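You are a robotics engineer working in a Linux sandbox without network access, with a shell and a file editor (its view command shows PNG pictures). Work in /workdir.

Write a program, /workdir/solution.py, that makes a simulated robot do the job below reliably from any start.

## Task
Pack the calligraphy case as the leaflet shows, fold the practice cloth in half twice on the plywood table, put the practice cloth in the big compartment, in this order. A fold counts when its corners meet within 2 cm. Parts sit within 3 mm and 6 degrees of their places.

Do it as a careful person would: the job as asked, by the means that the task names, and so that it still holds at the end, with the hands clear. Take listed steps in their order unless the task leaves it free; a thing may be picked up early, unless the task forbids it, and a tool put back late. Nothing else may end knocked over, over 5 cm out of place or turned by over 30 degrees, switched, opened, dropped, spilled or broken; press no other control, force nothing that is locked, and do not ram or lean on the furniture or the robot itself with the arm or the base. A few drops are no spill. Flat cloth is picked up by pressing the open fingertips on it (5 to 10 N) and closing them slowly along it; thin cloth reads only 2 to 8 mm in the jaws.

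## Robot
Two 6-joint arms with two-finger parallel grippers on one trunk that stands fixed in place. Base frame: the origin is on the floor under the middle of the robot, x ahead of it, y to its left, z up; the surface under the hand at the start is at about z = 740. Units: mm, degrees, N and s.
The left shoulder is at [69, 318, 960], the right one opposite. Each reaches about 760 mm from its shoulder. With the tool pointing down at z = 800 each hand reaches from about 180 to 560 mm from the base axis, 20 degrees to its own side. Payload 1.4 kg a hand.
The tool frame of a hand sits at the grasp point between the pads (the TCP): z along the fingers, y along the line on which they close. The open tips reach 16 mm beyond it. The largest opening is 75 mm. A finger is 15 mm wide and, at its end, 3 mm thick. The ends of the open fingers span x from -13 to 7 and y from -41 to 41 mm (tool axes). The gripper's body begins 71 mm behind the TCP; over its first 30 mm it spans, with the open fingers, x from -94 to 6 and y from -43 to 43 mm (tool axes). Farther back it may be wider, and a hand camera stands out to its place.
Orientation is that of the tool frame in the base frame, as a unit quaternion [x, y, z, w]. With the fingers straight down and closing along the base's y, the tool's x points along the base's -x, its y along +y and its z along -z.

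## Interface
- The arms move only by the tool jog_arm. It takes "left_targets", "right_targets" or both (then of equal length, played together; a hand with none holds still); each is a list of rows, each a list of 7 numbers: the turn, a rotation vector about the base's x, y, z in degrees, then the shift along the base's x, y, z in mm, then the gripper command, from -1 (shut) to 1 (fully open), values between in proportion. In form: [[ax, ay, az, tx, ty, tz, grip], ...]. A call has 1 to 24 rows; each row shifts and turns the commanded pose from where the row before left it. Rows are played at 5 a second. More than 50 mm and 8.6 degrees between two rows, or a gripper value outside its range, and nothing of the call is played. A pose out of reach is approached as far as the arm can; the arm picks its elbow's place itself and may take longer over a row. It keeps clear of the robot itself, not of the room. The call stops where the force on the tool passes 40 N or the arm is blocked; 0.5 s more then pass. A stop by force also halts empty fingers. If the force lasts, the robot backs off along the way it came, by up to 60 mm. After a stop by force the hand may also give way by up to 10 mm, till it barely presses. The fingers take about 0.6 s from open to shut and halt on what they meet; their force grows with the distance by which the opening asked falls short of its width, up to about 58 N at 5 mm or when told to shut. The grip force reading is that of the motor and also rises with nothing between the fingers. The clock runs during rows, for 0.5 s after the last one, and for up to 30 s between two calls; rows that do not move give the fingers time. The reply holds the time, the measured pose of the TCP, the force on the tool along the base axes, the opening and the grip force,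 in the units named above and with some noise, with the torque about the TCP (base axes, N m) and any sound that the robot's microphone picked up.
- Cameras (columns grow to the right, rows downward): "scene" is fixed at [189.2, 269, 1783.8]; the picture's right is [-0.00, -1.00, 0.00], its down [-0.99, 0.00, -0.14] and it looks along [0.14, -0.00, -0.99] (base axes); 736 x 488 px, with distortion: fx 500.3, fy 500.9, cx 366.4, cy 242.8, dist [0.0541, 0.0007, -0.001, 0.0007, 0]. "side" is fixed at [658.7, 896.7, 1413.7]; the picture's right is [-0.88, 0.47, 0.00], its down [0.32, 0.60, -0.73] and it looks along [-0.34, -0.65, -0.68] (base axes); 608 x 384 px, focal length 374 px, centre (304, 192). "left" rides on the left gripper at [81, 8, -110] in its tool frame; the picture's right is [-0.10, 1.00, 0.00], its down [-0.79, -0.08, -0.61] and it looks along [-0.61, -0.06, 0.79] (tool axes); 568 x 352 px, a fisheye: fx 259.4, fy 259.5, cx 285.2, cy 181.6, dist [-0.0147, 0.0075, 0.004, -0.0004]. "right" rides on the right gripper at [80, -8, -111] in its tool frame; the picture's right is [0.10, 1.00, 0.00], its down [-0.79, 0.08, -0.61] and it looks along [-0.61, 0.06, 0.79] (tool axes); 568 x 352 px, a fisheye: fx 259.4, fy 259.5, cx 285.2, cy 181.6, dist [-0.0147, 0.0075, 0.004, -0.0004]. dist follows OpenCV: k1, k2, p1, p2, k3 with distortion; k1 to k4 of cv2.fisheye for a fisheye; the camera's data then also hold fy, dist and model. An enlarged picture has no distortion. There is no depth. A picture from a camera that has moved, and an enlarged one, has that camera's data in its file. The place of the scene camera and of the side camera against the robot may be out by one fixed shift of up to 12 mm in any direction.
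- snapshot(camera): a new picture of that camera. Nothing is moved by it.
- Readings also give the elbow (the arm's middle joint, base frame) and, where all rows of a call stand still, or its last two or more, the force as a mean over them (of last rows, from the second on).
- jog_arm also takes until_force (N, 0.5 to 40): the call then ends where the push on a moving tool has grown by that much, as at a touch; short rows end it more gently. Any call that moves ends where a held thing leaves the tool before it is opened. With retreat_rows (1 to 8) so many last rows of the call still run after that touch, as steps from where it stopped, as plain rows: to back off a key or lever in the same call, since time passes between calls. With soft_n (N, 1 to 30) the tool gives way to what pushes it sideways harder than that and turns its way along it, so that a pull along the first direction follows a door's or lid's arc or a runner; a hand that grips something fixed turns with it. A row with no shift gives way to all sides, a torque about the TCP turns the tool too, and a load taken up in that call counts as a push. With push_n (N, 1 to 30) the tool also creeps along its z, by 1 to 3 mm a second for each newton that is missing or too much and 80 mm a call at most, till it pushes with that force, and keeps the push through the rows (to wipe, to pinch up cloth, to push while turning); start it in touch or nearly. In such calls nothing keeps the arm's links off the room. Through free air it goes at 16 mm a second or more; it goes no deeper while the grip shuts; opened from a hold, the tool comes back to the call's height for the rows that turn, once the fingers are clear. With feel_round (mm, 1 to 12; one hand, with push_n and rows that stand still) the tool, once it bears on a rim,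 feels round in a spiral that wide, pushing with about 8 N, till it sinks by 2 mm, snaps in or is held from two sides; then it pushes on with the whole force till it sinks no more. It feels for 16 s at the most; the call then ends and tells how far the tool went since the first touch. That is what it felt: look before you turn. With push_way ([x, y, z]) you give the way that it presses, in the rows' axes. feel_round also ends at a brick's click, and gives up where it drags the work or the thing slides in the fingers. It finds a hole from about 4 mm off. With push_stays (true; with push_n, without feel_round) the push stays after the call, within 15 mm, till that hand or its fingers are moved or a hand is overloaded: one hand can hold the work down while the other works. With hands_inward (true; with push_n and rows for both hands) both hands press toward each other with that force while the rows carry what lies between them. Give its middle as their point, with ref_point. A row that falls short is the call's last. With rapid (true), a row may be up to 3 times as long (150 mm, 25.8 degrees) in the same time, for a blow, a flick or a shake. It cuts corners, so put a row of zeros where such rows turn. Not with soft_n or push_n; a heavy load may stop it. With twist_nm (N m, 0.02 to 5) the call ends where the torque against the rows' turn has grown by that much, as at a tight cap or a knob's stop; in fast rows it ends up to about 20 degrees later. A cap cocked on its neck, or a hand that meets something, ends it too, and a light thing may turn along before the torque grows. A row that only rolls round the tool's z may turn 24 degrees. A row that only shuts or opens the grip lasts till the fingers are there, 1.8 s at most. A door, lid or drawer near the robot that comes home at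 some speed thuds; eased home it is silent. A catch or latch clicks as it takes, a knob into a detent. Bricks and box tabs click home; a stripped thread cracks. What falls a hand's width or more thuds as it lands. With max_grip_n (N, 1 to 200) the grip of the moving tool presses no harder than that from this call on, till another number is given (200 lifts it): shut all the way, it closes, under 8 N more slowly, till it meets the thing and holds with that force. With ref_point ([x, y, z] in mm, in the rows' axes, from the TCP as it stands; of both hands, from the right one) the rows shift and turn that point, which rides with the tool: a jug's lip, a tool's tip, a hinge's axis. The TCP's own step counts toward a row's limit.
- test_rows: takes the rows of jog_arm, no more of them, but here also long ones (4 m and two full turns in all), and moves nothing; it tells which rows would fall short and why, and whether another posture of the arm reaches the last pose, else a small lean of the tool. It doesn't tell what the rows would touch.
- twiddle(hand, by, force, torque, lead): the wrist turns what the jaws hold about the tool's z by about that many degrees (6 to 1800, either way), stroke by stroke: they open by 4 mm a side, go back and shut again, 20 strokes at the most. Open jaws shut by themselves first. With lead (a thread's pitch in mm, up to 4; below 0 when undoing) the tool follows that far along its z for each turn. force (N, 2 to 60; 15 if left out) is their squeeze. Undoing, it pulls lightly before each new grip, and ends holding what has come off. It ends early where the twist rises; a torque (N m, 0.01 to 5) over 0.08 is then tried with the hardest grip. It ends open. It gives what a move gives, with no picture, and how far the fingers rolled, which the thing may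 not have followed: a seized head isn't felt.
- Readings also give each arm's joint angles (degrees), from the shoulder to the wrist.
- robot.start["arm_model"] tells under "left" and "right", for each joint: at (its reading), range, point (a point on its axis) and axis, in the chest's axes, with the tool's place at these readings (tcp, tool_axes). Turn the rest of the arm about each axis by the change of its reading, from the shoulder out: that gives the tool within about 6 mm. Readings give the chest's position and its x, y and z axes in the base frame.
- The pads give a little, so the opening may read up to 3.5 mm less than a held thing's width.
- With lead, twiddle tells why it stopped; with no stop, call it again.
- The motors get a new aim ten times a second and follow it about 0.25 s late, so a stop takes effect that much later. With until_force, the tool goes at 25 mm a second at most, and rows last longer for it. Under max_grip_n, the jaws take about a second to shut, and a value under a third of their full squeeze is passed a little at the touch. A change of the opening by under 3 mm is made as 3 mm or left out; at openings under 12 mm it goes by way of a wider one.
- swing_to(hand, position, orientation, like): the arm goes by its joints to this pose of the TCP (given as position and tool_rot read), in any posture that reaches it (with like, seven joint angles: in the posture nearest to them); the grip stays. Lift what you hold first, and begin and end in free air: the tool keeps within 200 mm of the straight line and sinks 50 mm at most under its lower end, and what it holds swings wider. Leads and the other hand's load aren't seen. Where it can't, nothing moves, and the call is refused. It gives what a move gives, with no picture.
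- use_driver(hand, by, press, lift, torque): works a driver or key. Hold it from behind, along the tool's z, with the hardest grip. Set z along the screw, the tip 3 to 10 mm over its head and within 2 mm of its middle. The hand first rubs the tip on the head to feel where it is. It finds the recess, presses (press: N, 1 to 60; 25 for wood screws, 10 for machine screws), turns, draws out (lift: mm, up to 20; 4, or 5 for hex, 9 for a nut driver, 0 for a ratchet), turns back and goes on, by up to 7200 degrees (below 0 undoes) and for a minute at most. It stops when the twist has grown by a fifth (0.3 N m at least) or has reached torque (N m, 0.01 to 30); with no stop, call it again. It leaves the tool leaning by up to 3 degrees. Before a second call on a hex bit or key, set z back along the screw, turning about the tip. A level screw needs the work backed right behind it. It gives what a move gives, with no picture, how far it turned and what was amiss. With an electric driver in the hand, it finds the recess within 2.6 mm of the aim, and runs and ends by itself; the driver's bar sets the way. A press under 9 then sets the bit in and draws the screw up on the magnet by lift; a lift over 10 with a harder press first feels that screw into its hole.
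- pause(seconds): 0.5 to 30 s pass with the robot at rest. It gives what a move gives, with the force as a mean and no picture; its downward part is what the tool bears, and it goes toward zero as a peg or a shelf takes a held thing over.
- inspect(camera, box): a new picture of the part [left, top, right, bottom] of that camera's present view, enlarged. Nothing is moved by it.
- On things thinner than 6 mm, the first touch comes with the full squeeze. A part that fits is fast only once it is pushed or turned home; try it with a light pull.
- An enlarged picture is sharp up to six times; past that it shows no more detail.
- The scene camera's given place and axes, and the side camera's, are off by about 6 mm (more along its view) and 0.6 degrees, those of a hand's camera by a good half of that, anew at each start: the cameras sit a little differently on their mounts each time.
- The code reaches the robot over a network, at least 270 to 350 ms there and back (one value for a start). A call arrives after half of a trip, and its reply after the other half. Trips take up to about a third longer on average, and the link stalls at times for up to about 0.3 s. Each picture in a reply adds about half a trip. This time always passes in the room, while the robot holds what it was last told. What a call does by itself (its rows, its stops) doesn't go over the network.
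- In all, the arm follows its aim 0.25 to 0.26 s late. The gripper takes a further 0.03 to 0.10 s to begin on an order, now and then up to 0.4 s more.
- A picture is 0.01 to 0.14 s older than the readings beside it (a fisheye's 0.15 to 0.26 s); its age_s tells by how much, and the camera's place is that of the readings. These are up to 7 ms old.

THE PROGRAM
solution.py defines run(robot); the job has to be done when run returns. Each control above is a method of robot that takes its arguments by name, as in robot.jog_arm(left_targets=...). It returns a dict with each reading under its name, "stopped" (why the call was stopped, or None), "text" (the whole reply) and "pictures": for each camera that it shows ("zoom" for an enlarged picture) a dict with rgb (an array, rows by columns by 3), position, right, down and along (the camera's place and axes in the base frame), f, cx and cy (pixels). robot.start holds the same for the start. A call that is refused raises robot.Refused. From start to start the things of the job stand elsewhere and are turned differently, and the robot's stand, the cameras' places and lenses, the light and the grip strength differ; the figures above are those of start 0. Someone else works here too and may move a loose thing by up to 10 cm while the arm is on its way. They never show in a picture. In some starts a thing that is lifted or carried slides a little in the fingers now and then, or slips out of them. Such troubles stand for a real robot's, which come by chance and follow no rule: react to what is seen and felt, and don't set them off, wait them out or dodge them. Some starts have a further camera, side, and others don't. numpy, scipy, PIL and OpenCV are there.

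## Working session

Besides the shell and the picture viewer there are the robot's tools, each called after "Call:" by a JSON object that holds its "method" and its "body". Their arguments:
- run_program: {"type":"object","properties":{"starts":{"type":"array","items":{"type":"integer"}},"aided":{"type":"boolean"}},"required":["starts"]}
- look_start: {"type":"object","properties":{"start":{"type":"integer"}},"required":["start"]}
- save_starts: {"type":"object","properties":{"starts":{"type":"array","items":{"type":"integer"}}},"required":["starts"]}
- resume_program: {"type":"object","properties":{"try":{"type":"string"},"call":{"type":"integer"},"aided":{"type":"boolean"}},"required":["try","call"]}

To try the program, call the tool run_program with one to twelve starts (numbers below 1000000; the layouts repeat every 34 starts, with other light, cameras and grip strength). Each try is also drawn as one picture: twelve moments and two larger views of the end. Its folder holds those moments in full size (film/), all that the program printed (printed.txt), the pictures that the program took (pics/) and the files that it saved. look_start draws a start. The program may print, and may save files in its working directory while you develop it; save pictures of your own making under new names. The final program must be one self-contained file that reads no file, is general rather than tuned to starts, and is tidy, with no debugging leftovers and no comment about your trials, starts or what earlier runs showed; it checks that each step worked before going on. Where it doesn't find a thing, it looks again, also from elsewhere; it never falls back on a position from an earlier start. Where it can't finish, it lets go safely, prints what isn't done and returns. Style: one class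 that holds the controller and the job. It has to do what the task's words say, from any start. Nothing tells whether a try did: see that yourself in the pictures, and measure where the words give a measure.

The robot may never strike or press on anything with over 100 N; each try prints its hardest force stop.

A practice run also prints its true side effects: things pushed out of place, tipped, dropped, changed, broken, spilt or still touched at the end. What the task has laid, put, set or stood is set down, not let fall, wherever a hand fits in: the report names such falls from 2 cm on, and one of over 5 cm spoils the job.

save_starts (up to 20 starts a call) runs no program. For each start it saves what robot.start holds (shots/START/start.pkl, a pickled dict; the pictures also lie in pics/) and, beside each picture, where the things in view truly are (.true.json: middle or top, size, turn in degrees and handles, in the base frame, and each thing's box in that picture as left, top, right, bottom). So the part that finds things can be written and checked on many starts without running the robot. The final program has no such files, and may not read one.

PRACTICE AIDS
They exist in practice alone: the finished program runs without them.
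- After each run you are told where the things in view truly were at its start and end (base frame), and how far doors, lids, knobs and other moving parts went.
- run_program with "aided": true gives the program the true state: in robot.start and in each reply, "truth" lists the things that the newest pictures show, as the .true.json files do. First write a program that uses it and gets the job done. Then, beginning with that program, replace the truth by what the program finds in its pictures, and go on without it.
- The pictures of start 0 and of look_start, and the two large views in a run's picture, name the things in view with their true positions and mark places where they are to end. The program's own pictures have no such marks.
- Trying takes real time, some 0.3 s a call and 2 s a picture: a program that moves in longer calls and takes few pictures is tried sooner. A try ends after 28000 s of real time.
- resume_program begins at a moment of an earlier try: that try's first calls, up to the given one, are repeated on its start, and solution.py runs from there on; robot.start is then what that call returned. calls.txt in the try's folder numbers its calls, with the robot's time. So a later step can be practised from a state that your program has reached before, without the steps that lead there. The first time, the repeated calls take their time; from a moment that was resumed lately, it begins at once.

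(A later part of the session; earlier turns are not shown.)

Call:
{"method": "run_program", "body": {"starts": [272,280,288,293,298,290,305,303,279,304,287,273], "aided": true}}

```text
start 272: the program ran to its end; ended at 307 s after 181 calls; force stops 0; side effects: none; picture: runs/059_start272/film.png
truly, at the start (base frame, mm): beige writing brush middle [413.0, 578.0, 764.0], turned -90.0 degrees; brass paperweight middle [363.0, 670.0, 748.0], turned 84.0 degrees; brown writing brush middle [413.0, 538.0, 764.0], turned -90.0 degrees; brass paperweight middle [473.0, 623.0, 758.0], turned -90.0 degrees; ink stone middle [256.0, 414.0, 760.0], turned 9.0 degrees; black ink bottle middle [486.0, 493.0, 782.0], turned -90.0 degrees; stone seal middle [459.0, 388.0, 768.0], turned 10.0 degrees; seal paste pot middle [567.0, 606.0, 760.0], turned 93.0 degrees; ink stone cover middle [408.0, 455.0, 757.0], turned -90.0 degrees; paste pot cover middle [551.0, 484.0, 763.0], turned -132.0 degrees; practice cloth middle [414.0, 219.0, 741.0], its own corners [[240.0, 364.0, 741.0], [237.0, 90.0, 741.0], [580.0, 82.0, 741.0], [583.0, 355.0, 741.0]], 100% lying open; plywood table top [598.0, 205.0, 740.0], turned 90.0 degrees; big compartment top [398.0, -45.0, 744.0], turned -90.0 degrees; calligraphy case middle [398.0, -140.0, 753.0], turned -90.0 degrees; calligraphy parts board middle [413.0, 525.0, 750.0], turned -90.0 degrees
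truly, at the end (base frame, mm): beige writing brush middle [399.0, -149.0, 763.0], turned -90.0 degrees; brass paperweight middle [464.0, -2.0, 789.0], turned 30.0 degrees; brown writing brush middle [399.0, -179.0, 763.0], turned -90.0 degrees; brass paperweight middle [473.0, 623.0, 758.0], turned -90.0 degrees; ink stone middle [256.0, 414.0, 760.0], turned 9.0 degrees; black ink bottle middle [486.0, 493.0, 782.0], turned -90.0 degrees; stone seal middle [459.0, 388.0, 768.0], turned 10.0 degrees; seal paste pot middle [567.0, 606.0, 760.0], turned 93.0 degrees; ink stone cover middle [408.0, 455.0, 757.0], turned -90.0 degrees; paste pot cover middle [551.0, 484.0, 763.0], turned -132.0 degrees; practice cloth middle [414.0, 219.0, 741.0], its own corners [[240.0, 364.0, 741.0], [237.0, 90.0, 741.0], [580.0, 82.0, 741.0], [583.0, 355.0, 741.0]], 100% lying open; plywood table top [598.0, 205.0, 740.0], turned 90.0 degrees; big compartment top [398.0, -45.0, 744.0], turned -90.0 degrees; letter rail middle [371.0, -552.0, 759.0], turned -90.0 degrees; orange letter tile middle [438.0, -531.0, 780.0], turned -90.0 degrees; blue letter tile middle [438.0, -489.0, 780.0], turned -90.0 degrees
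Stopped: no hand can reach the paperweight where it lies. Not done: pack the paperweight, pack the paperweight, pack the paste pot, pack the ink stone, pack the pot cover, pack the stone cover, pack the seal, pack the ink bottle, fold the cloth twice, put the cloth in the big compartment.

start 280: the program ran to its end; ended at 1341 s after 774 calls; force stops 0; side effects: none; picture: runs/059_start280/film.png
truly, at the start (base frame, mm): beige writing brush middle [416.0, 511.0, 764.0], turned -91.0 degrees; brass paperweight middle [309.0, 628.0, 749.0], turned -150.0 degrees; brown writing brush middle [415.0, 471.0, 764.0], turned -91.0 degrees; brass paperweight middle [468.0, 607.0, 748.0], turned 84.0 degrees; ink stone middle [241.0, 368.0, 758.0], turned 178.0 degrees; black ink bottle middle [488.0, 426.0, 782.0], turned -90.0 degrees; stone seal middle [301.0, 382.0, 777.0], turned 105.0 degrees; seal paste pot middle [561.0, 360.0, 760.0], turned -113.0 degrees; ink stone cover middle [410.0, 388.0, 757.0], turned -90.0 degrees; paste pot cover middle [257.0, 462.0, 763.0], turned -46.0 degrees; practice cloth middle [414.0, 169.0, 741.0], its own corners [[240.0, 314.0, 741.0], [237.0, 40.0, 741.0], [580.0, 32.0, 741.0], [583.0, 305.0, 741.0]], 100% lying open; plywood table top [598.0, 155.0, 740.0], turned 90.0 degrees; big compartment top [398.0, -95.0, 744.0], turned -90.0 degrees; calligraphy parts board middle [415.0, 458.0, 750.0], turned -90.0 degrees; calligraphy case middle [398.0, -190.0, 753.0], turned -90.0 degrees
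truly, at the end (base frame, mm): beige writing brush middle [398.0, -199.0, 763.0], turned -90.0 degrees; brass paperweight middle [341.0, -263.0, 764.0], turned -91.0 degrees; brown writing brush middle [400.0, -229.0, 763.0], turned -90.0 degrees; brass paperweight middle [455.0, -263.0, 764.0], turned 90.0 degrees; ink stone middle [333.0, -326.0, 763.0], turned 90.0 degrees; black ink bottle middle [422.0, -308.0, 785.0], turned 3.0 degrees; stone seal middle [421.0, -353.0, 780.0], turned -180.0 degrees; seal paste pot middle [484.0, -329.0, 763.0], turned -23.0 degrees; ink stone cover middle [334.0, -327.0, 775.0], turned 90.0 degrees; paste pot cover middle [486.0, -328.0, 781.0], turned -76.0 degrees; practice cloth middle [391.0, -95.0, 749.0], its own corners [[297.0, -35.0, 749.0], [310.0, -35.0, 745.0], [310.0, -34.0, 747.0], [308.0, -32.0, 748.0]], 27% lying open; plywood table top [598.0, 155.0, 740.0], turned 90.0 degrees; big compartment top [398.0, -95.0, 744.0], turned -90.0 degrees; letter rail middle [371.0, -602.0, 759.0], turned -90.0 degrees; blue letter tile middle [438.0, -539.0, 780.0], turned -90.0 degrees; orange letter tile middle [438.0, -581.0, 780.0], turned -90.0 degrees

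start 288: the program ran to its end; ended at 164 s after 103 calls; force stops 0; side effects: none; picture: runs/059_start288/film.png
truly, at the start (base frame, mm): beige writing brush middle [513.0, 528.0, 764.0], turned -90.0 degrees; brass paperweight middle [356.0, 496.0, 758.0], turned -40.0 degrees; brown writing brush middle [513.0, 488.0, 764.0], turned -90.0 degrees; brass paperweight middle [408.0, 620.0, 749.0], turned -112.0 degrees; ink stone middle [376.0, 390.0, 760.0], turned 126.0 degrees; black ink bottle middle [586.0, 443.0, 782.0], turned -90.0 degrees; stone seal middle [543.0, 298.0, 751.0], turned -91.0 degrees; seal paste pot middle [693.0, 542.0, 756.0], turned 167.0 degrees; ink stone cover middle [508.0, 405.0, 757.0], turned -90.0 degrees; paste pot cover middle [648.0, 467.0, 763.0], turned -90.0 degrees; practice cloth middle [514.0, 169.0, 741.0], its own corners [[340.0, 314.0, 741.0], [337.0, 40.0, 741.0], [680.0, 32.0, 741.0], [683.0, 305.0, 741.0]], 100% lying open; plywood table top [698.0, 155.0, 740.0], turned 90.0 degrees; big compartment top [498.0, -95.0, 744.0], turned -90.0 degrees; calligraphy parts board middle [513.0, 475.0, 750.0], turned -90.0 degrees; calligraphy case middle [498.0, -190.0, 753.0], turned -90.0 degrees
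truly, at the end (base frame, mm): beige writing brush middle [502.0, -200.0, 763.0], turned -90.0 degrees; brass paperweight middle [356.0, 496.0, 758.0], turned -40.0 degrees; brown writing brush middle [513.0, 488.0, 764.0], turned -90.0 degrees; brass paperweight middle [408.0, 620.0, 749.0], turned -112.0 degrees; ink stone middle [376.0, 390.0, 760.0], turned 126.0 degrees; black ink bottle middle [586.0, 443.0, 782.0], turned -90.0 degrees; stone seal middle [543.0, 298.0, 751.0], turned -91.0 degrees; seal paste pot middle [693.0, 542.0, 756.0], turned 167.0 degrees; ink stone cover middle [508.0, 405.0, 757.0], turned -90.0 degrees; paste pot cover middle [648.0, 467.0, 763.0], turned -90.0 degrees; practice cloth middle [514.0, 169.0, 741.0], its own corners [[340.0, 314.0, 741.0], [337.0, 40.0, 741.0], [680.0, 32.0, 741.0], [683.0, 305.0, 741.0]], 100% lying open; plywood table top [698.0, 155.0, 740.0], turned 90.0 degrees; big compartment top [498.0, -95.0, 744.0], turned -90.0 degrees; letter rail middle [471.0, -602.0, 759.0], turned -90.0 degrees; calligraphy parts board middle [513.0, 475.0, 750.0], turned -90.0 degrees; blue letter tile middle [538.0, -539.0, 780.0], turned -90.0 degrees
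Stopped: no hand can reach the beige brush where it lies. Not done: pack the beige brush, pack the brown brush, pack the paperweight, pack the paperweight, pack the paste pot, pack the ink stone, pack the pot cover, pack the stone cover, pack the seal, pack the ink bottle, fold the cloth twice, put the cloth in the big compartment.

start 293: the program ran to its end; ended at 296 s after 187 calls; force stops 0; side effects: none; picture: runs/059_start293/film.png
truly, at the start (base frame, mm): beige writing brush middle [413.0, 478.0, 764.0], turned -90.0 degrees; brass paperweight middle [328.0, 520.0, 758.0], turned -99.0 degrees; brown writing brush middle [413.0, 438.0, 764.0], turned -90.0 degrees; brass paperweight middle [405.0, 375.0, 758.0], turned 111.0 degrees; ink stone middle [262.0, 331.0, 760.0], turned 161.0 degrees; black ink bottle middle [474.0, 574.0, 773.0], turned 26.0 degrees; stone seal middle [486.0, 330.0, 777.0], turned -90.0 degrees; seal paste pot middle [556.0, 294.0, 757.0], turned 100.0 degrees; ink stone cover middle [584.0, 551.0, 755.0], turned 39.0 degrees; paste pot cover middle [548.0, 417.0, 763.0], turned -90.0 degrees; practice cloth middle [414.0, 119.0, 741.0], its own corners [[240.0, 264.0, 741.0], [237.0, -10.0, 741.0], [580.0, -18.0, 741.0], [583.0, 255.0, 741.0]], 100% lying open; plywood table top [598.0, 105.0, 740.0], turned 90.0 degrees; big compartment top [398.0, -145.0, 744.0], turned -90.0 degrees; calligraphy parts board middle [413.0, 425.0, 750.0], turned -90.0 degrees; calligraphy case middle [398.0, -240.0, 753.0], turned -90.0 degrees
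truly, at the end (base frame, mm): beige writing brush middle [400.0, -249.0, 763.0], turned -90.0 degrees; brass paperweight middle [328.0, 520.0, 758.0], turned -99.0 degrees; brown writing brush middle [403.0, -279.0, 763.0], turned -89.0 degrees; brass paperweight middle [405.0, 375.0, 758.0], turned 111.0 degrees; ink stone middle [262.0, 331.0, 760.0], turned 161.0 degrees; black ink bottle middle [474.0, 574.0, 773.0], turned 26.0 degrees; stone seal middle [486.0, 330.0, 777.0], turned -90.0 degrees; seal paste pot middle [556.0, 294.0, 757.0], turned 100.0 degrees; ink stone cover middle [584.0, 551.0, 755.0], turned 39.0 degrees; paste pot cover middle [548.0, 417.0, 763.0], turned -90.0 degrees; practice cloth middle [414.0, 119.0, 741.0], its own corners [[240.0, 264.0, 741.0], [237.0, -10.0, 741.0], [580.0, -18.0, 741.0], [583.0, 255.0, 741.0]], 100% lying open; plywood table top [598.0, 105.0, 740.0], turned 90.0 degrees; big compartment top [398.0, -145.0, 744.0], turned -90.0 degrees; blue letter tile middle [438.0, -589.0, 780.0], turned -90.0 degrees; letter rail middle [371.0, -652.0, 759.0], turned -90.0 degrees; calligraphy parts board middle [413.0, 425.0, 750.0], turned -90.0 degrees
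Stopped: no hand can reach the brown brush where it lies. Not done: pack the brown brush, pack the paperweight, pack the paperweight, pack the paste pot, pack the ink stone, pack the pot cover, pack the stone cover, pack the seal, pack the ink bottle, fold the cloth twice, put the cloth in the big compartment.

start 298: the program ran to its end; ended at 1010 s after 569 calls; force stops 0; side effects: none; picture: runs/059_start298/film.png
truly, at the start (base frame, mm): beige writing brush middle [414.0, 522.0, 764.0], turned -89.0 degrees; brass paperweight middle [375.0, 421.0, 758.0], turned -93.0 degrees; brown writing brush middle [415.0, 482.0, 764.0], turned -89.0 degrees; brass paperweight middle [462.0, 600.0, 755.0], turned -112.0 degrees; ink stone middle [265.0, 350.0, 760.0], turned 177.0 degrees; black ink bottle middle [203.0, 536.0, 756.0], turned -89.0 degrees; stone seal middle [483.0, 394.0, 777.0], turned 126.0 degrees; seal paste pot middle [389.0, 334.0, 756.0], turned -41.0 degrees; ink stone cover middle [590.0, 564.0, 755.0], turned -159.0 degrees; paste pot cover middle [550.0, 462.0, 763.0], turned -89.0 degrees; practice cloth middle [415.0, 169.0, 741.0], its own corners [[240.0, 314.0, 741.0], [238.0, 40.0, 741.0], [581.0, 32.0, 741.0], [583.0, 305.0, 741.0]], 100% lying open; plywood table top [598.0, 155.0, 740.0], turned 90.0 degrees; big compartment top [398.0, -95.0, 744.0], turned -90.0 degrees; calligraphy parts board middle [415.0, 469.0, 750.0], turned -89.0 degrees; calligraphy case middle [398.0, -190.0, 753.0], turned -90.0 degrees
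truly, at the end (base frame, mm): beige writing brush middle [401.0, -199.0, 763.0], turned -90.0 degrees; brass paperweight middle [453.0, -263.0, 764.0], turned -89.0 degrees; brown writing brush middle [402.0, -229.0, 763.0], turned -90.0 degrees; brass paperweight middle [343.0, -263.0, 764.0], turned 89.0 degrees; ink stone middle [335.0, -326.0, 763.0], turned -90.0 degrees; black ink bottle middle [199.0, 535.0, 756.0], turned -90.0 degrees; stone seal middle [463.0, 379.0, 777.0], turned 126.0 degrees; seal paste pot middle [484.0, -328.0, 763.0], turned 49.0 degrees; ink stone cover middle [584.0, 563.0, 749.0], turned -169.0 degrees; paste pot cover middle [483.0, -328.0, 781.0], turned 127.0 degrees; practice cloth middle [415.0, 169.0, 741.0], its own corners [[240.0, 314.0, 741.0], [238.0, 40.0, 741.0], [581.0, 32.0, 741.0], [584.0, 305.0, 741.0]], 100% lying open; plywood table top [598.0, 155.0, 740.0], turned 90.0 degrees; big compartment top [398.0, -95.0, 744.0], turned -90.0 degrees; letter rail middle [371.0, -602.0, 759.0], turned -90.0 degrees; blue letter tile middle [438.0, -539.0, 780.0], turned -90.0 degrees; orange letter tile middle [438.0, -581.0, 780.0], turned -90.0 degrees
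Stopped: the stone cover would not go into its place. Not done: pack the stone cover, pack the seal, pack the ink bottle, fold the cloth twice, put the cloth in the big compartment.

start 290: the program ran to its end; ended at 1148 s after 680 calls; force stops 0; side effects: none; picture: runs/059_start290/film.png
truly, at the start (base frame, mm): beige writing brush middle [363.0, 428.0, 764.0], turned -90.0 degrees; brass paperweight middle [262.0, 500.0, 757.0], turned -55.0 degrees; brown writing brush middle [363.0, 388.0, 764.0], turned -90.0 degrees; brass paperweight middle [420.0, 515.0, 755.0], turned 174.0 degrees; ink stone middle [229.0, 269.0, 760.0], turned -145.0 degrees; black ink bottle middle [436.0, 343.0, 782.0], turned -90.0 degrees; stone seal middle [479.0, 240.0, 768.0], turned 138.0 degrees; seal paste pot middle [496.0, 291.0, 760.0], turned -90.0 degrees; ink stone cover middle [363.0, 244.0, 755.0], turned 18.0 degrees; paste pot cover middle [498.0, 367.0, 763.0], turned -90.0 degrees; practice cloth middle [365.0, 70.0, 741.0], its own corners [[190.0, 214.0, 741.0], [188.0, -60.0, 741.0], [531.0, -67.0, 741.0], [533.0, 205.0, 741.0]], 100% lying open; plywood table top [548.0, 55.0, 740.0], turned 90.0 degrees; big compartment top [348.0, -195.0, 744.0], turned -90.0 degrees; calligraphy parts board middle [363.0, 375.0, 750.0], turned -90.0 degrees; calligraphy case middle [348.0, -290.0, 753.0], turned -90.0 degrees; calligraphy leaflet middle [658.0, -44.0, 873.0], turned -73.0 degrees
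truly, at the end (base frame, mm): beige writing brush middle [351.0, -299.0, 763.0], turned -90.0 degrees; brass paperweight middle [404.0, -362.0, 764.0], turned -90.0 degrees; brown writing brush middle [351.0, -328.0, 763.0], turned -90.0 degrees; brass paperweight middle [291.0, -363.0, 764.0], turned 89.0 degrees; ink stone middle [283.0, -426.0, 763.0], turned -90.0 degrees; black ink bottle middle [371.0, -408.0, 785.0], turned -31.0 degrees; stone seal middle [373.0, -453.0, 780.0], turned -89.0 degrees; seal paste pot middle [434.0, -429.0, 763.0], turned -117.0 degrees; ink stone cover middle [283.0, -426.0, 775.0], turned -90.0 degrees; paste pot cover middle [434.0, -429.0, 781.0], turned -124.0 degrees; practice cloth middle [453.0, -78.0, 753.0], its own corners [[455.0, 125.0, 741.0], [290.0, -85.0, 741.0], [474.0, -216.0, 741.0], [558.0, -85.0, 741.0]], 51% lying open; plywood table top [548.0, 55.0, 740.0], turned 90.0 degrees; big compartment top [348.0, -195.0, 744.0], turned -90.0 degrees; blue letter tile middle [388.0, -639.0, 780.0], turned -90.0 degrees; orange letter tile middle [388.0, -681.0, 780.0], turned -90.0 degrees; letter rail middle [321.0, -702.0, 759.0], turned -90.0 degrees
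Stopped: the arms cannot both reach the cloth. Not done: fold the cloth twice, put the cloth in the big compartment.

start 305: the program ran to its end; ended at 147 s after 93 calls; force stops 0; side effects: none; picture: runs/059_start305/film.png
truly, at the start (base frame, mm): beige writing brush middle [413.0, 528.0, 764.0], turned -90.0 degrees; brass paperweight middle [265.0, 436.0, 758.0], turned -58.0 degrees; brown writing brush middle [413.0, 488.0, 764.0], turned -90.0 degrees; brass paperweight middle [405.0, 613.0, 749.0], turned 84.0 degrees; ink stone middle [283.0, 341.0, 758.0], turned 12.0 degrees; black ink bottle middle [265.0, 532.0, 782.0], turned -39.0 degrees; stone seal middle [628.0, 529.0, 750.0], turned 137.0 degrees; seal paste pot middle [593.0, 584.0, 756.0], turned 157.0 degrees; ink stone cover middle [408.0, 405.0, 757.0], turned -90.0 degrees; paste pot cover middle [548.0, 467.0, 763.0], turned -90.0 degrees; practice cloth middle [414.0, 169.0, 741.0], its own corners [[240.0, 314.0, 741.0], [237.0, 40.0, 741.0], [581.0, 32.0, 741.0], [583.0, 305.0, 741.0]], 100% lying open; plywood table top [598.0, 155.0, 740.0], turned 90.0 degrees; big compartment top [398.0, -95.0, 744.0], turned -90.0 degrees; calligraphy parts board middle [413.0, 475.0, 750.0], turned -90.0 degrees; calligraphy case middle [398.0, -190.0, 753.0], turned -90.0 degrees
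truly, at the end (base frame, mm): beige writing brush middle [394.0, -200.0, 765.0], turned -90.0 degrees; brass paperweight middle [265.0, 436.0, 758.0], turned -58.0 degrees; brown writing brush middle [413.0, 488.0, 764.0], turned -90.0 degrees; brass paperweight middle [405.0, 613.0, 749.0], turned 84.0 degrees; ink stone middle [283.0, 341.0, 758.0], turned 12.0 degrees; black ink bottle middle [265.0, 532.0, 782.0], turned -39.0 degrees; stone seal middle [628.0, 529.0, 750.0], turned 137.0 degrees; seal paste pot middle [593.0, 584.0, 756.0], turned 157.0 degrees; ink stone cover middle [408.0, 405.0, 757.0], turned -90.0 degrees; paste pot cover middle [548.0, 467.0, 763.0], turned -90.0 degrees; practice cloth middle [414.0, 169.0, 741.0], its own corners [[240.0, 314.0, 741.0], [237.0, 40.0, 741.0], [581.0, 32.0, 741.0], [583.0, 305.0, 741.0]], 100% lying open; plywood table top [598.0, 155.0, 740.0], turned 90.0 degrees; big compartment top [398.0, -95.0, 744.0], turned -90.0 degrees; letter rail middle [371.0, -602.0, 759.0], turned -90.0 degrees; blue letter tile middle [438.0, -539.0, 780.0], turned -90.0 degrees; orange letter tile middle [438.0, -581.0, 780.0], turned -90.0 degrees
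Stopped: no hand can reach the beige brush where it lies. Not done: pack the beige brush, pack the brown brush, pack the paperweight, pack the paperweight, pack the paste pot, pack the ink stone, pack the pot cover, pack the stone cover, pack the seal, pack the ink bottle, fold the cloth twice, put the cloth in the big compartment.

start 303: the program ran to its end; ended at 791 s after 479 calls; force stops 0; side effects: none; picture: runs/059_start303/film.png
truly, at the start (base frame, mm): beige writing brush middle [463.0, 578.0, 764.0], turned -90.0 degrees; brass paperweight middle [453.0, 642.0, 758.0], turned 39.0 degrees; brown writing brush middle [463.0, 538.0, 764.0], turned -90.0 degrees; brass paperweight middle [345.0, 668.0, 749.0], turned 84.0 degrees; ink stone middle [289.0, 487.0, 758.0], turned 0.0 degrees; black ink bottle middle [551.0, 694.0, 756.0], turned -2.0 degrees; stone seal middle [495.0, 407.0, 777.0], turned 136.0 degrees; seal paste pot middle [633.0, 602.0, 759.0], turned -9.0 degrees; ink stone cover middle [618.0, 428.0, 757.0], turned 1.0 degrees; paste pot cover middle [598.0, 517.0, 763.0], turned -90.0 degrees; practice cloth middle [464.0, 219.0, 741.0], its own corners [[290.0, 363.0, 741.0], [288.0, 91.0, 741.0], [630.0, 83.0, 741.0], [630.0, 354.0, 749.0]], 100% lying open; plywood table top [648.0, 205.0, 740.0], turned 90.0 degrees; big compartment top [448.0, -45.0, 744.0], turned -90.0 degrees; calligraphy case middle [448.0, -140.0, 753.0], turned -90.0 degrees; calligraphy parts board middle [463.0, 525.0, 750.0], turned -90.0 degrees
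truly, at the end (base frame, mm): beige writing brush middle [451.0, -149.0, 763.0], turned -90.0 degrees; brass paperweight middle [505.0, -214.0, 764.0], turned 90.0 degrees; brown writing brush middle [450.0, -179.0, 763.0], turned -90.0 degrees; brass paperweight middle [391.0, -213.0, 764.0], turned -90.0 degrees; ink stone middle [289.0, 487.0, 758.0], turned 0.0 degrees; black ink bottle middle [551.0, 694.0, 756.0], turned -2.0 degrees; stone seal middle [495.0, 407.0, 777.0], turned 136.0 degrees; seal paste pot middle [569.0, 582.0, 772.0], turned -73.0 degrees; ink stone cover middle [617.0, 428.0, 757.0], turned 1.0 degrees; paste pot cover middle [598.0, 517.0, 763.0], turned -90.0 degrees; practice cloth middle [464.0, 219.0, 741.0], its own corners [[290.0, 363.0, 741.0], [288.0, 91.0, 741.0], [630.0, 83.0, 741.0], [630.0, 354.0, 749.0]], 100% lying open; plywood table top [648.0, 205.0, 740.0], turned 90.0 degrees; big compartment top [448.0, -45.0, 744.0], turned -90.0 degrees; letter rail middle [421.0, -552.0, 759.0], turned -90.0 degrees; orange letter tile middle [488.0, -531.0, 780.0], turned -90.0 degrees; blue letter tile middle [488.0, -489.0, 780.0], turned -90.0 degrees
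Stopped: the paste pot was not found. Not done: pack the paste pot, pack the ink stone, pack the pot cover, pack the stone cover, pack the seal, pack the ink bottle, fold the cloth twice, put the cloth in the big compartment.

start 279: the program ran to its end; ended at 1381 s after 795 calls; force stops 0; side effects: none; picture: runs/059_start279/film.png
truly, at the start (base frame, mm): beige writing brush middle [363.0, 628.0, 764.0], turned -90.0 degrees; brass paperweight middle [305.0, 709.0, 755.0], turned -52.0 degrees; brown writing brush middle [363.0, 588.0, 764.0], turned -90.0 degrees; brass paperweight middle [456.0, 691.0, 758.0], turned 75.0 degrees; ink stone middle [218.0, 499.0, 760.0], turned -15.0 degrees; black ink bottle middle [436.0, 543.0, 782.0], turned -90.0 degrees; stone seal middle [288.0, 439.0, 768.0], turned -169.0 degrees; seal paste pot middle [496.0, 491.0, 760.0], turned -90.0 degrees; ink stone cover middle [358.0, 505.0, 757.0], turned -90.0 degrees; paste pot cover middle [498.0, 567.0, 763.0], turned -90.0 degrees; practice cloth middle [365.0, 269.0, 741.0], its own corners [[190.0, 412.0, 741.0], [190.0, 139.0, 741.0], [531.0, 132.0, 744.0], [533.0, 405.0, 741.0]], 100% lying open; plywood table top [548.0, 255.0, 740.0], turned 90.0 degrees; big compartment top [348.0, 5.0, 744.0], turned -90.0 degrees; calligraphy case middle [348.0, -90.0, 753.0], turned -90.0 degrees; calligraphy parts board middle [363.0, 575.0, 750.0], turned -90.0 degrees; calligraphy leaflet middle [622.0, 135.0, 873.0], turned -100.0 degrees
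truly, at the end (base frame, mm): beige writing brush middle [350.0, -99.0, 763.0], turned -90.0 degrees; brass paperweight middle [291.0, -163.0, 764.0], turned -91.0 degrees; brown writing brush middle [349.0, -128.0, 763.0], turned -90.0 degrees; brass paperweight middle [403.0, -163.0, 764.0], turned -91.0 degrees; ink stone middle [284.0, -227.0, 763.0], turned -90.0 degrees; black ink bottle middle [373.0, -207.0, 785.0], turned 36.0 degrees; stone seal middle [371.0, -254.0, 780.0], turned -90.0 degrees; seal paste pot middle [434.0, -229.0, 763.0], turned -118.0 degrees; ink stone cover middle [284.0, -227.0, 775.0], turned 90.0 degrees; paste pot cover middle [434.0, -230.0, 781.0], turned -154.0 degrees; practice cloth middle [348.0, 5.0, 749.0], its own corners [[253.0, 62.0, 749.0], [267.0, 63.0, 745.0], [266.0, 66.0, 747.0], [265.0, 67.0, 748.0]], 28% lying open; plywood table top [548.0, 255.0, 740.0], turned 90.0 degrees; big compartment top [348.0, 5.0, 744.0], turned -90.0 degrees; letter rail middle [321.0, -502.0, 759.0], turned -90.0 degrees; red letter tile middle [388.0, -523.0, 780.0], turned -90.0 degrees; orange letter tile middle [388.0, -481.0, 780.0], turned -90.0 degrees

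start 304: the program ran to its end; ended at 1594 s after 892 calls; force stops 0; side effects: none; picture: runs/059_start304/film.png
truly, at the start (base frame, mm): beige writing brush middle [463.0, 478.0, 764.0], turned -90.0 degrees; brass paperweight middle [357.0, 561.0, 755.0], turned 61.0 degrees; brown writing brush middle [463.0, 438.0, 764.0], turned -90.0 degrees; brass paperweight middle [519.0, 565.0, 749.0], turned 103.0 degrees; ink stone middle [323.0, 328.0, 760.0], turned -77.0 degrees; black ink bottle middle [417.0, 373.0, 782.0], turned -105.0 degrees; stone seal middle [421.0, 245.0, 751.0], turned 49.0 degrees; seal paste pot middle [610.0, 354.0, 760.0], turned -99.0 degrees; ink stone cover middle [499.0, 317.0, 757.0], turned 27.0 degrees; paste pot cover middle [598.0, 417.0, 763.0], turned -90.0 degrees; practice cloth middle [464.0, 119.0, 741.0], its own corners [[290.0, 264.0, 741.0], [287.0, -10.0, 741.0], [630.0, -18.0, 741.0], [633.0, 255.0, 741.0]], 100% lying open; plywood table top [648.0, 105.0, 740.0], turned 90.0 degrees; big compartment top [448.0, -145.0, 744.0], turned -90.0 degrees; calligraphy parts board middle [463.0, 425.0, 750.0], turned -90.0 degrees; calligraphy case middle [448.0, -240.0, 753.0], turned -90.0 degrees
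truly, at the end (base frame, mm): beige writing brush middle [451.0, -249.0, 763.0], turned -90.0 degrees; brass paperweight middle [391.0, -313.0, 764.0], turned -90.0 degrees; brown writing brush middle [451.0, -279.0, 763.0], turned -90.0 degrees; brass paperweight middle [500.0, -313.0, 768.0], turned -89.0 degrees; ink stone middle [383.0, -377.0, 763.0], turned -90.0 degrees; black ink bottle middle [472.0, -358.0, 785.0], turned -167.0 degrees; stone seal middle [472.0, -405.0, 780.0], turned 90.0 degrees; seal paste pot middle [533.0, -378.0, 763.0], turned 171.0 degrees; ink stone cover middle [383.0, -377.0, 775.0], turned 90.0 degrees; paste pot cover middle [534.0, -378.0, 781.0], turned 178.0 degrees; practice cloth middle [443.0, -139.0, 749.0], its own corners [[350.0, -78.0, 749.0], [364.0, -78.0, 745.0], [362.0, -76.0, 747.0], [361.0, -74.0, 748.0]], 27% lying open; plywood table top [648.0, 105.0, 740.0], turned 90.0 degrees; big compartment top [448.0, -145.0, 744.0], turned -90.0 degrees; letter rail middle [421.0, -652.0, 759.0], turned -90.0 degrees; blue letter tile middle [488.0, -589.0, 780.0], turned -90.0 degrees; calligraphy parts board middle [463.0, 424.0, 750.0], turned -90.0 degrees

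start 287: the program ran to its end; ended at 1446 s after 901 calls; force stops 0; side effects: none; picture: runs/059_start287/film.png
truly, at the start (base frame, mm): beige writing brush middle [413.0, 578.0, 764.0], turned -90.0 degrees; brass paperweight middle [363.0, 654.0, 757.0], turned 5.0 degrees; brown writing brush middle [413.0, 538.0, 764.0], turned -90.0 degrees; brass paperweight middle [400.0, 647.0, 758.0], turned -1.0 degrees; ink stone middle [283.0, 415.0, 760.0], turned 43.0 degrees; black ink bottle middle [259.0, 604.0, 782.0], turned -31.0 degrees; stone seal middle [620.0, 612.0, 750.0], turned 29.0 degrees; seal paste pot middle [554.0, 386.0, 756.0], turned 71.0 degrees; ink stone cover middle [408.0, 455.0, 757.0], turned -90.0 degrees; paste pot cover middle [509.0, 467.0, 763.0], turned 70.0 degrees; practice cloth middle [414.0, 219.0, 741.0], its own corners [[240.0, 364.0, 741.0], [237.0, 90.0, 741.0], [580.0, 82.0, 741.0], [583.0, 355.0, 741.0]], 100% lying open; plywood table top [598.0, 205.0, 740.0], turned 90.0 degrees; big compartment top [398.0, -45.0, 744.0], turned -90.0 degrees; calligraphy parts board middle [413.0, 525.0, 750.0], turned -90.0 degrees; calligraphy case middle [398.0, -140.0, 753.0], turned -90.0 degrees
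truly, at the end (base frame, mm): beige writing brush middle [400.0, -148.0, 763.0], turned -90.0 degrees; brass paperweight middle [454.0, -213.0, 764.0], turned -91.0 degrees; brown writing brush middle [399.0, -179.0, 763.0], turned -90.0 degrees; brass paperweight middle [342.0, -213.0, 764.0], turned 90.0 degrees; ink stone middle [334.0, -277.0, 763.0], turned 90.0 degrees; black ink bottle middle [259.0, 604.0, 782.0], turned -31.0 degrees; stone seal middle [620.0, 612.0, 750.0], turned 29.0 degrees; seal paste pot middle [485.0, -278.0, 763.0], turned -23.0 degrees; ink stone cover middle [336.0, -78.0, 752.0], turned -180.0 degrees; paste pot cover middle [485.0, -279.0, 781.0], turned 126.0 degrees; practice cloth middle [414.0, 219.0, 741.0], its own corners [[240.0, 364.0, 741.0], [237.0, 90.0, 741.0], [580.0, 82.0, 741.0], [583.0, 355.0, 741.0]], 100% lying open; plywood table top [598.0, 205.0, 740.0], turned 90.0 degrees; big compartment top [398.0, -45.0, 744.0], turned -90.0 degrees; calligraphy case middle [398.0, -140.0, 753.0], turned -90.0 degrees; blue letter tile middle [438.0, -489.0, 780.0], turned -90.0 degrees; orange letter tile middle [438.0, -531.0, 780.0], turned -90.0 degrees
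CRASH KeyboardInterrupt('budget') at call 901

start 273: the program ran to its end; ended at 448 s after 289 calls; force stops 0; side effects: none; picture: runs/059_start273/film.png
truly, at the start (base frame, mm): beige writing brush middle [413.0, 428.0, 764.0], turned -90.0 degrees; brass paperweight middle [324.0, 514.0, 755.0], turned 175.0 degrees; brown writing brush middle [413.0, 388.0, 764.0], turned -90.0 degrees; brass paperweight middle [436.0, 490.0, 758.0], turned 83.0 degrees; ink stone middle [263.0, 242.0, 758.0], turned 175.0 degrees; black ink bottle middle [401.0, 340.0, 782.0], turned 24.0 degrees; stone seal middle [563.0, 237.0, 768.0], turned 34.0 degrees; seal paste pot middle [546.0, 291.0, 760.0], turned -90.0 degrees; ink stone cover middle [422.0, 244.0, 755.0], turned 174.0 degrees; paste pot cover middle [548.0, 367.0, 763.0], turned -90.0 degrees; practice cloth middle [414.0, 70.0, 741.0], its own corners [[240.0, 214.0, 741.0], [237.0, -60.0, 741.0], [580.0, -68.0, 741.0], [583.0, 205.0, 741.0]], 100% lying open; plywood table top [598.0, 55.0, 740.0], turned 90.0 degrees; big compartment top [398.0, -195.0, 744.0], turned -90.0 degrees; calligraphy parts board middle [413.0, 375.0, 750.0], turned -90.0 degrees; calligraphy case middle [398.0, -290.0, 753.0], turned -90.0 degrees
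truly, at the end (base frame, mm): beige writing brush middle [400.0, -300.0, 763.0], turned -90.0 degrees; brass paperweight middle [324.0, 514.0, 755.0], turned 175.0 degrees; brown writing brush middle [401.0, -330.0, 763.0], turned -90.0 degrees; brass paperweight middle [338.0, -178.0, 753.0], turned -60.0 degrees; ink stone middle [263.0, 242.0, 758.0], turned 176.0 degrees; black ink bottle middle [401.0, 340.0, 782.0], turned 24.0 degrees; stone seal middle [563.0, 237.0, 768.0], turned 34.0 degrees; seal paste pot middle [546.0, 291.0, 760.0], turned -90.0 degrees; ink stone cover middle [422.0, 244.0, 755.0], turned 174.0 degrees; paste pot cover middle [548.0, 367.0, 763.0], turned -90.0 degrees; practice cloth middle [414.0, 70.0, 741.0], its own corners [[240.0, 214.0, 741.0], [237.0, -60.0, 741.0], [580.0, -68.0, 741.0], [583.0, 205.0, 741.0]], 100% lying open; plywood table top [598.0, 55.0, 740.0], turned 90.0 degrees; big compartment top [398.0, -195.0, 744.0], turned -90.0 degrees; blue letter tile middle [438.0, -639.0, 780.0], turned -90.0 degrees; letter rail middle [371.0, -702.0, 759.0], turned -90.0 degrees; orange letter tile middle [438.0, -681.0, 780.0], turned -90.0 degrees
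Stopped: a pose is out of the left arm's reach. Not done: pack the paperweight, pack the paperweight, pack the paste pot, pack the ink stone, pack the pot cover, pack the stone cover, pack the seal, pack the ink bottle, fold the cloth twice, put the cloth in the big compartment.
```

```bash
cd /workdir && cat dev/l.py && for s in 288 305 293; do echo "=== $s"; grep -v 'localise\|\] *move\|gap \|mount' runs/059_start$s/log.txt | tail -14 | cut -c1-330; done
```

```text
import sys,re,glob
d=sorted(glob.glob(f'/workdir/runs/{sys.argv[1]}*'))[0]; a,b=int(sys.argv[2]),int(sys.argv[3]); pat=sys.argv[4] if len(sys.argv)>4 else '.'; w=int(sys.argv[5]) if len(sys.argv)>5 else 200
for l in open(d+'/log.txt'):
    m=re.match(r'\[ *(\d+)',l)
    if m and a<=int(m[1])<=b and re.search(pat,l):
        l=re.sub(r'np.float64\(([^)]*)\)',r'\1',l.rstrip()); l=re.sub(r'\[ +','[',l); l=re.sub(r' +',' ',l); l=re.sub(r'\.0?(?=[ ,\])])','',l); print(l[:w])
=== 288
[ 85   133] aim mm [9.2  0.07 0.58 0.77]
[ 87   136] hold right True [130] [1.] change [ 0.04 -0.    0.04 -0.   -0.01  0.12] beside 1.10 above 7.9 off [-0.17 -0.49  0.    0.85 -0.6   6.98] cpu 0.02 true [([502.0, -200.0, 770.0], -90.0, 90)] est [ 496.3 -199.3  770. ] yaw 0.2 lean 0.5
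[ 89   139] hold right True [131] [0.96] change [-0.05  0.   -0.01  0.    0.04 -0.08] beside 4.39 above 15.9 off [ 0.07 -1.26  0.24  3.84  1.56 13.55] cpu 0.03 true [([505.0, -197.0, 776.0], -90.0, 89)] est [ 499.2 -197.1  776.5] yaw 0.4 lean 1.3
[ 89   139] aim mm [ 9.26  0.65 -0.76 -0.42]
[ 91   142] hold right True [131] [0.98] change [-0.    0.    0.04  0.01 -0.04 -0.07] beside 2.24 above 7.3 off [ 0.28 -0.48 -0.09  1.66  1.25  6.44] cpu 0.02 true [([503.0, -198.0, 769.0], -90.0, 90)] est [ 497.1 -197.4  769.4] yaw 0.1 lean 0.6
[ 93   145] hold right True [131] [0.97] change [-0.05  0.    0.02  0.03  0.06  0.01] beside 3.64 above 14.3 off [ 0.07 -1.15 -0.34  3.4  -0.5  12.22] cpu 0.02 true [([505.0, -200.0, 775.0], -90.0, 89)] est [ 498.8 -199.2  775.2] yaw -0.2 lean 1.1
[ 93   145] aim mm [7.86 0.21 1.46 0.55]
[ 95   147] hold right True [131] [0.96] change [ 0.02  0.    0.    0.02 -0.07 -0.05] beside 3.62 above 14.0 off [ 0.43 -1.03 -0.33  3.37  0.24 12.09] cpu 0.02 true [([504.0, -199.0, 775.0], -90.0, 89)] est [ 498.8 -198.4  775.1] yaw -0.2 lean 1.1
[ 95   147] aim mm [7.72 0.39 0.7  0.61]
[ 98   150] hold right True [130] [1.] change [-0.06  0.    0.09  0.    0.07 -0.06] beside 1.23 above 2.0 off [-0.19  0.09 -0.01  0.27 -1.16  1.86] cpu 0.02 true [([502.0, -200.0, 764.0], -90.0, 90)] est [ 495.7 -199.9  764.9] yaw 0.1 lean 0.2
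[ 98   150] INSERT beige brush True
[101   156] recognise beige brush merit 1.01 [(0.99, 0.32), (0.99, 0.34)] [ 495.7 -199.5  764.4] yaw 0.0 lean 0.8 moved [ 0.3 -0.8  1.4] true [([502.0, -200.0, 763.0], -90.0, 90)]
[101   156] PLAN none beige brush
[103   164] ## end
=== 305
[ 61    88] hold left True [128] [0.98] change [ 0.08  0.    0.05  0.03 -0.1  -0.13]  cpu 0.02 true [([398.0, -58.0, 777.0], -91.0, 91)] est [404.2 -41.6 775.5] yaw 0.1 lean 0.2
[ 68   100] recognise beige brush merit 0.97 [(0.98, 0.3), (0.97, 0.3)] [408.7 -41.3 750.1] yaw 0.4 lean 0.1 moved [ 0.6 -0.6  1.2] true [([404.0, -57.0, 750.0], -90.0, 90)]
[ 69   100] PLAN beige brush right grasp [-8.   0.  11.5] cost 0.0 12  tool [401. -41. 762.] tilt 0 q [ 32.  54. -13. -40.  -0. -32.]
[ 73   110] recognise beige brush merit 0.90 [(0.97, 0.24), (0.96, 0.24), (0.97, 0.24)] [411.7 -38.8 750.1] yaw 0.8 lean 0.0 moved [ 2.9  2.5 -0.1] true [([404.0, -57.0, 750.0], -90.0, 90)]
[ 79   121] hold right True [115] [0.97] change [-0.24  0.   -0.43 -0.48  0.35 -0.13]  cpu 0.02 true [([404.0, -54.0, 750.0], -90.0, 90)] est [411.9 -35.6 749.8] yaw 0.6 lean 0.8
[ 81   123] dest [ 0.5 -9.  27.5] yaw -0.0 lean 0.0 True
[ 84   127] hold right True [114] [0.97] change [ 0.03  0.    0.17 -0.02 -0.09 -0.15] beside 3.91 above 33.4 off [-0.62  0.29 -0.34 -0.41 -3.26 32.78] cpu 0.02 true [([395.0, -202.0, 799.0], -91.0, 90)] est [ 406.7 -186.1  795.8] yaw 0.1 lean 0.7
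[ 86   131] hold right True [116] [0.98] change [-0.04  0.    0.1   0.04 -0.   -0.13] beside 4.40 above 14.3 off [-0.01 -1.02  0.03  4.26  0.44 12.39] cpu 0.02 true [([399.0, -199.0, 778.0], -90.0, 89)] est [ 411.4 -182.4  775.4] yaw 0.4 lean 1.0
[ 86   131] aim mm [ 8.49  0.31  0.53 -0.13]
[ 88   134] hold right True [115] [0.98] change [-0.1   0.    0.03  0.05  0.1  -0.13] beside 2.03 above 2.9 off [-0.06  0.38 -0.14 -1.61 -0.97  2.16] cpu 0.02 true [([394.0, -200.0, 768.0], -90.0, 90)] est [ 405.5 -183.9  765.2] yaw 0.3 lean 0.4
[ 88   134] INSERT beige brush True
[ 91   139] recognise beige brush merit 1.02 [(1.0, 0.35), (0.95, 0.33)] [ 402.  -183.8  763. ] yaw 0.4 lean 0.0 moved [-5.  -0.9  0. ] true [([394.0, -200.0, 765.0], -90.0, 92)]
[ 91   139] PLAN none beige brush
[ 93   147] ## end
=== 293
[170   267] hold right True [140] [0.86] change [ 0.22 -0.    0.28  0.29 -0.27  0.12]  cpu 0.02 true [([402.0, -104.0, 750.0], -90.0, 90)] est [ 402.4 -104.1  750.5] yaw -0.2 lean 0.3
[172   270] dest [  0.5 -39.   27.5] yaw -0.0 lean 0.0 True
[174   274] hold right True [137] [0.98] change [-0.07 -0.   -0.13 -0.    0.2   0.17] beside 2.97 above 33.9 off [-0.39  0.25  0.24 -1.18 -2.24 33.38] cpu 0.01 true [([400.0, -281.0, 796.0], -90.0, 90)] est [ 400.5 -280.5  796.4] yaw 0.3 lean 0.5
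[176   277] hold right True [142] [0.96] change [ 0.33  0.06 -0.09  3.7  -0.57 -3.21] beside 1.98 above 17.9 off [-0.1  -1.22  0.09  1.32 -1.15 15.69] cpu 0.07 true [([406.0, -279.0, 775.0], -90.0, 89)] est [ 403.  -279.4  778.7] yaw 0.2 lean 1.2
[176   277] aim mm [11.73 -4.59  1.24 -0.18]
[178   279] hold right True [142] [0.97] change [-0.01 -0.    0.2   0.    0.11  0.17] beside 4.71 above 18.5 off [ 0.51 -1.89 -0.13  4.33  0.74 15.01] cpu 0.01 true [([409.0, -277.0, 775.0], -89.0, 88)] est [ 406.  -277.6  778. ] yaw -0.0 lean 2.0
[178   279] aim mm [11.42 -1.18 -0.36  0.29]
[180   281] hold right True [143] [0.96] change [ 0.05 -0.    0.02 -0.03  0.01  0.15] beside 5.40 above 18.5 off [ 0.46 -2.06 -0.16  5.02  0.7  14.71] cpu 0.01 true [([409.0, -277.0, 775.0], -89.0, 88)] est [ 406.7 -277.6  777.7] yaw -0.1 lean 2.1
[180   281] aim mm [11.18 -0.36 -0.27  0.33]
[182   284] hold right True [144] [0.92] change [ 0.04  0.    0.01 -0.   -0.16 -0.16] beside 1.33 above 5.1 off [-0.17  0.04  0.32 -0.11 -0.73  5.05] cpu 0.01 true [([404.0, -279.0, 765.0], -89.0, 90)] est [ 401.5 -279.   768.1] yaw 0.4 lean 0.2
[182   284] INSERT brown brush True
[185   289] recognise brown brush merit 0.91 [(0.82, 0.44), (0.79, 0.45), (0.52, 0.44)] [ 405.1 -277.4  763. ] yaw 0.1 lean 0.0 moved [3.4 0.9 0. ] true [([403.0, -279.0, 763.0], -89.0, 90)]
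[185   289] PLAN none brown brush
[187   296] ## end
```

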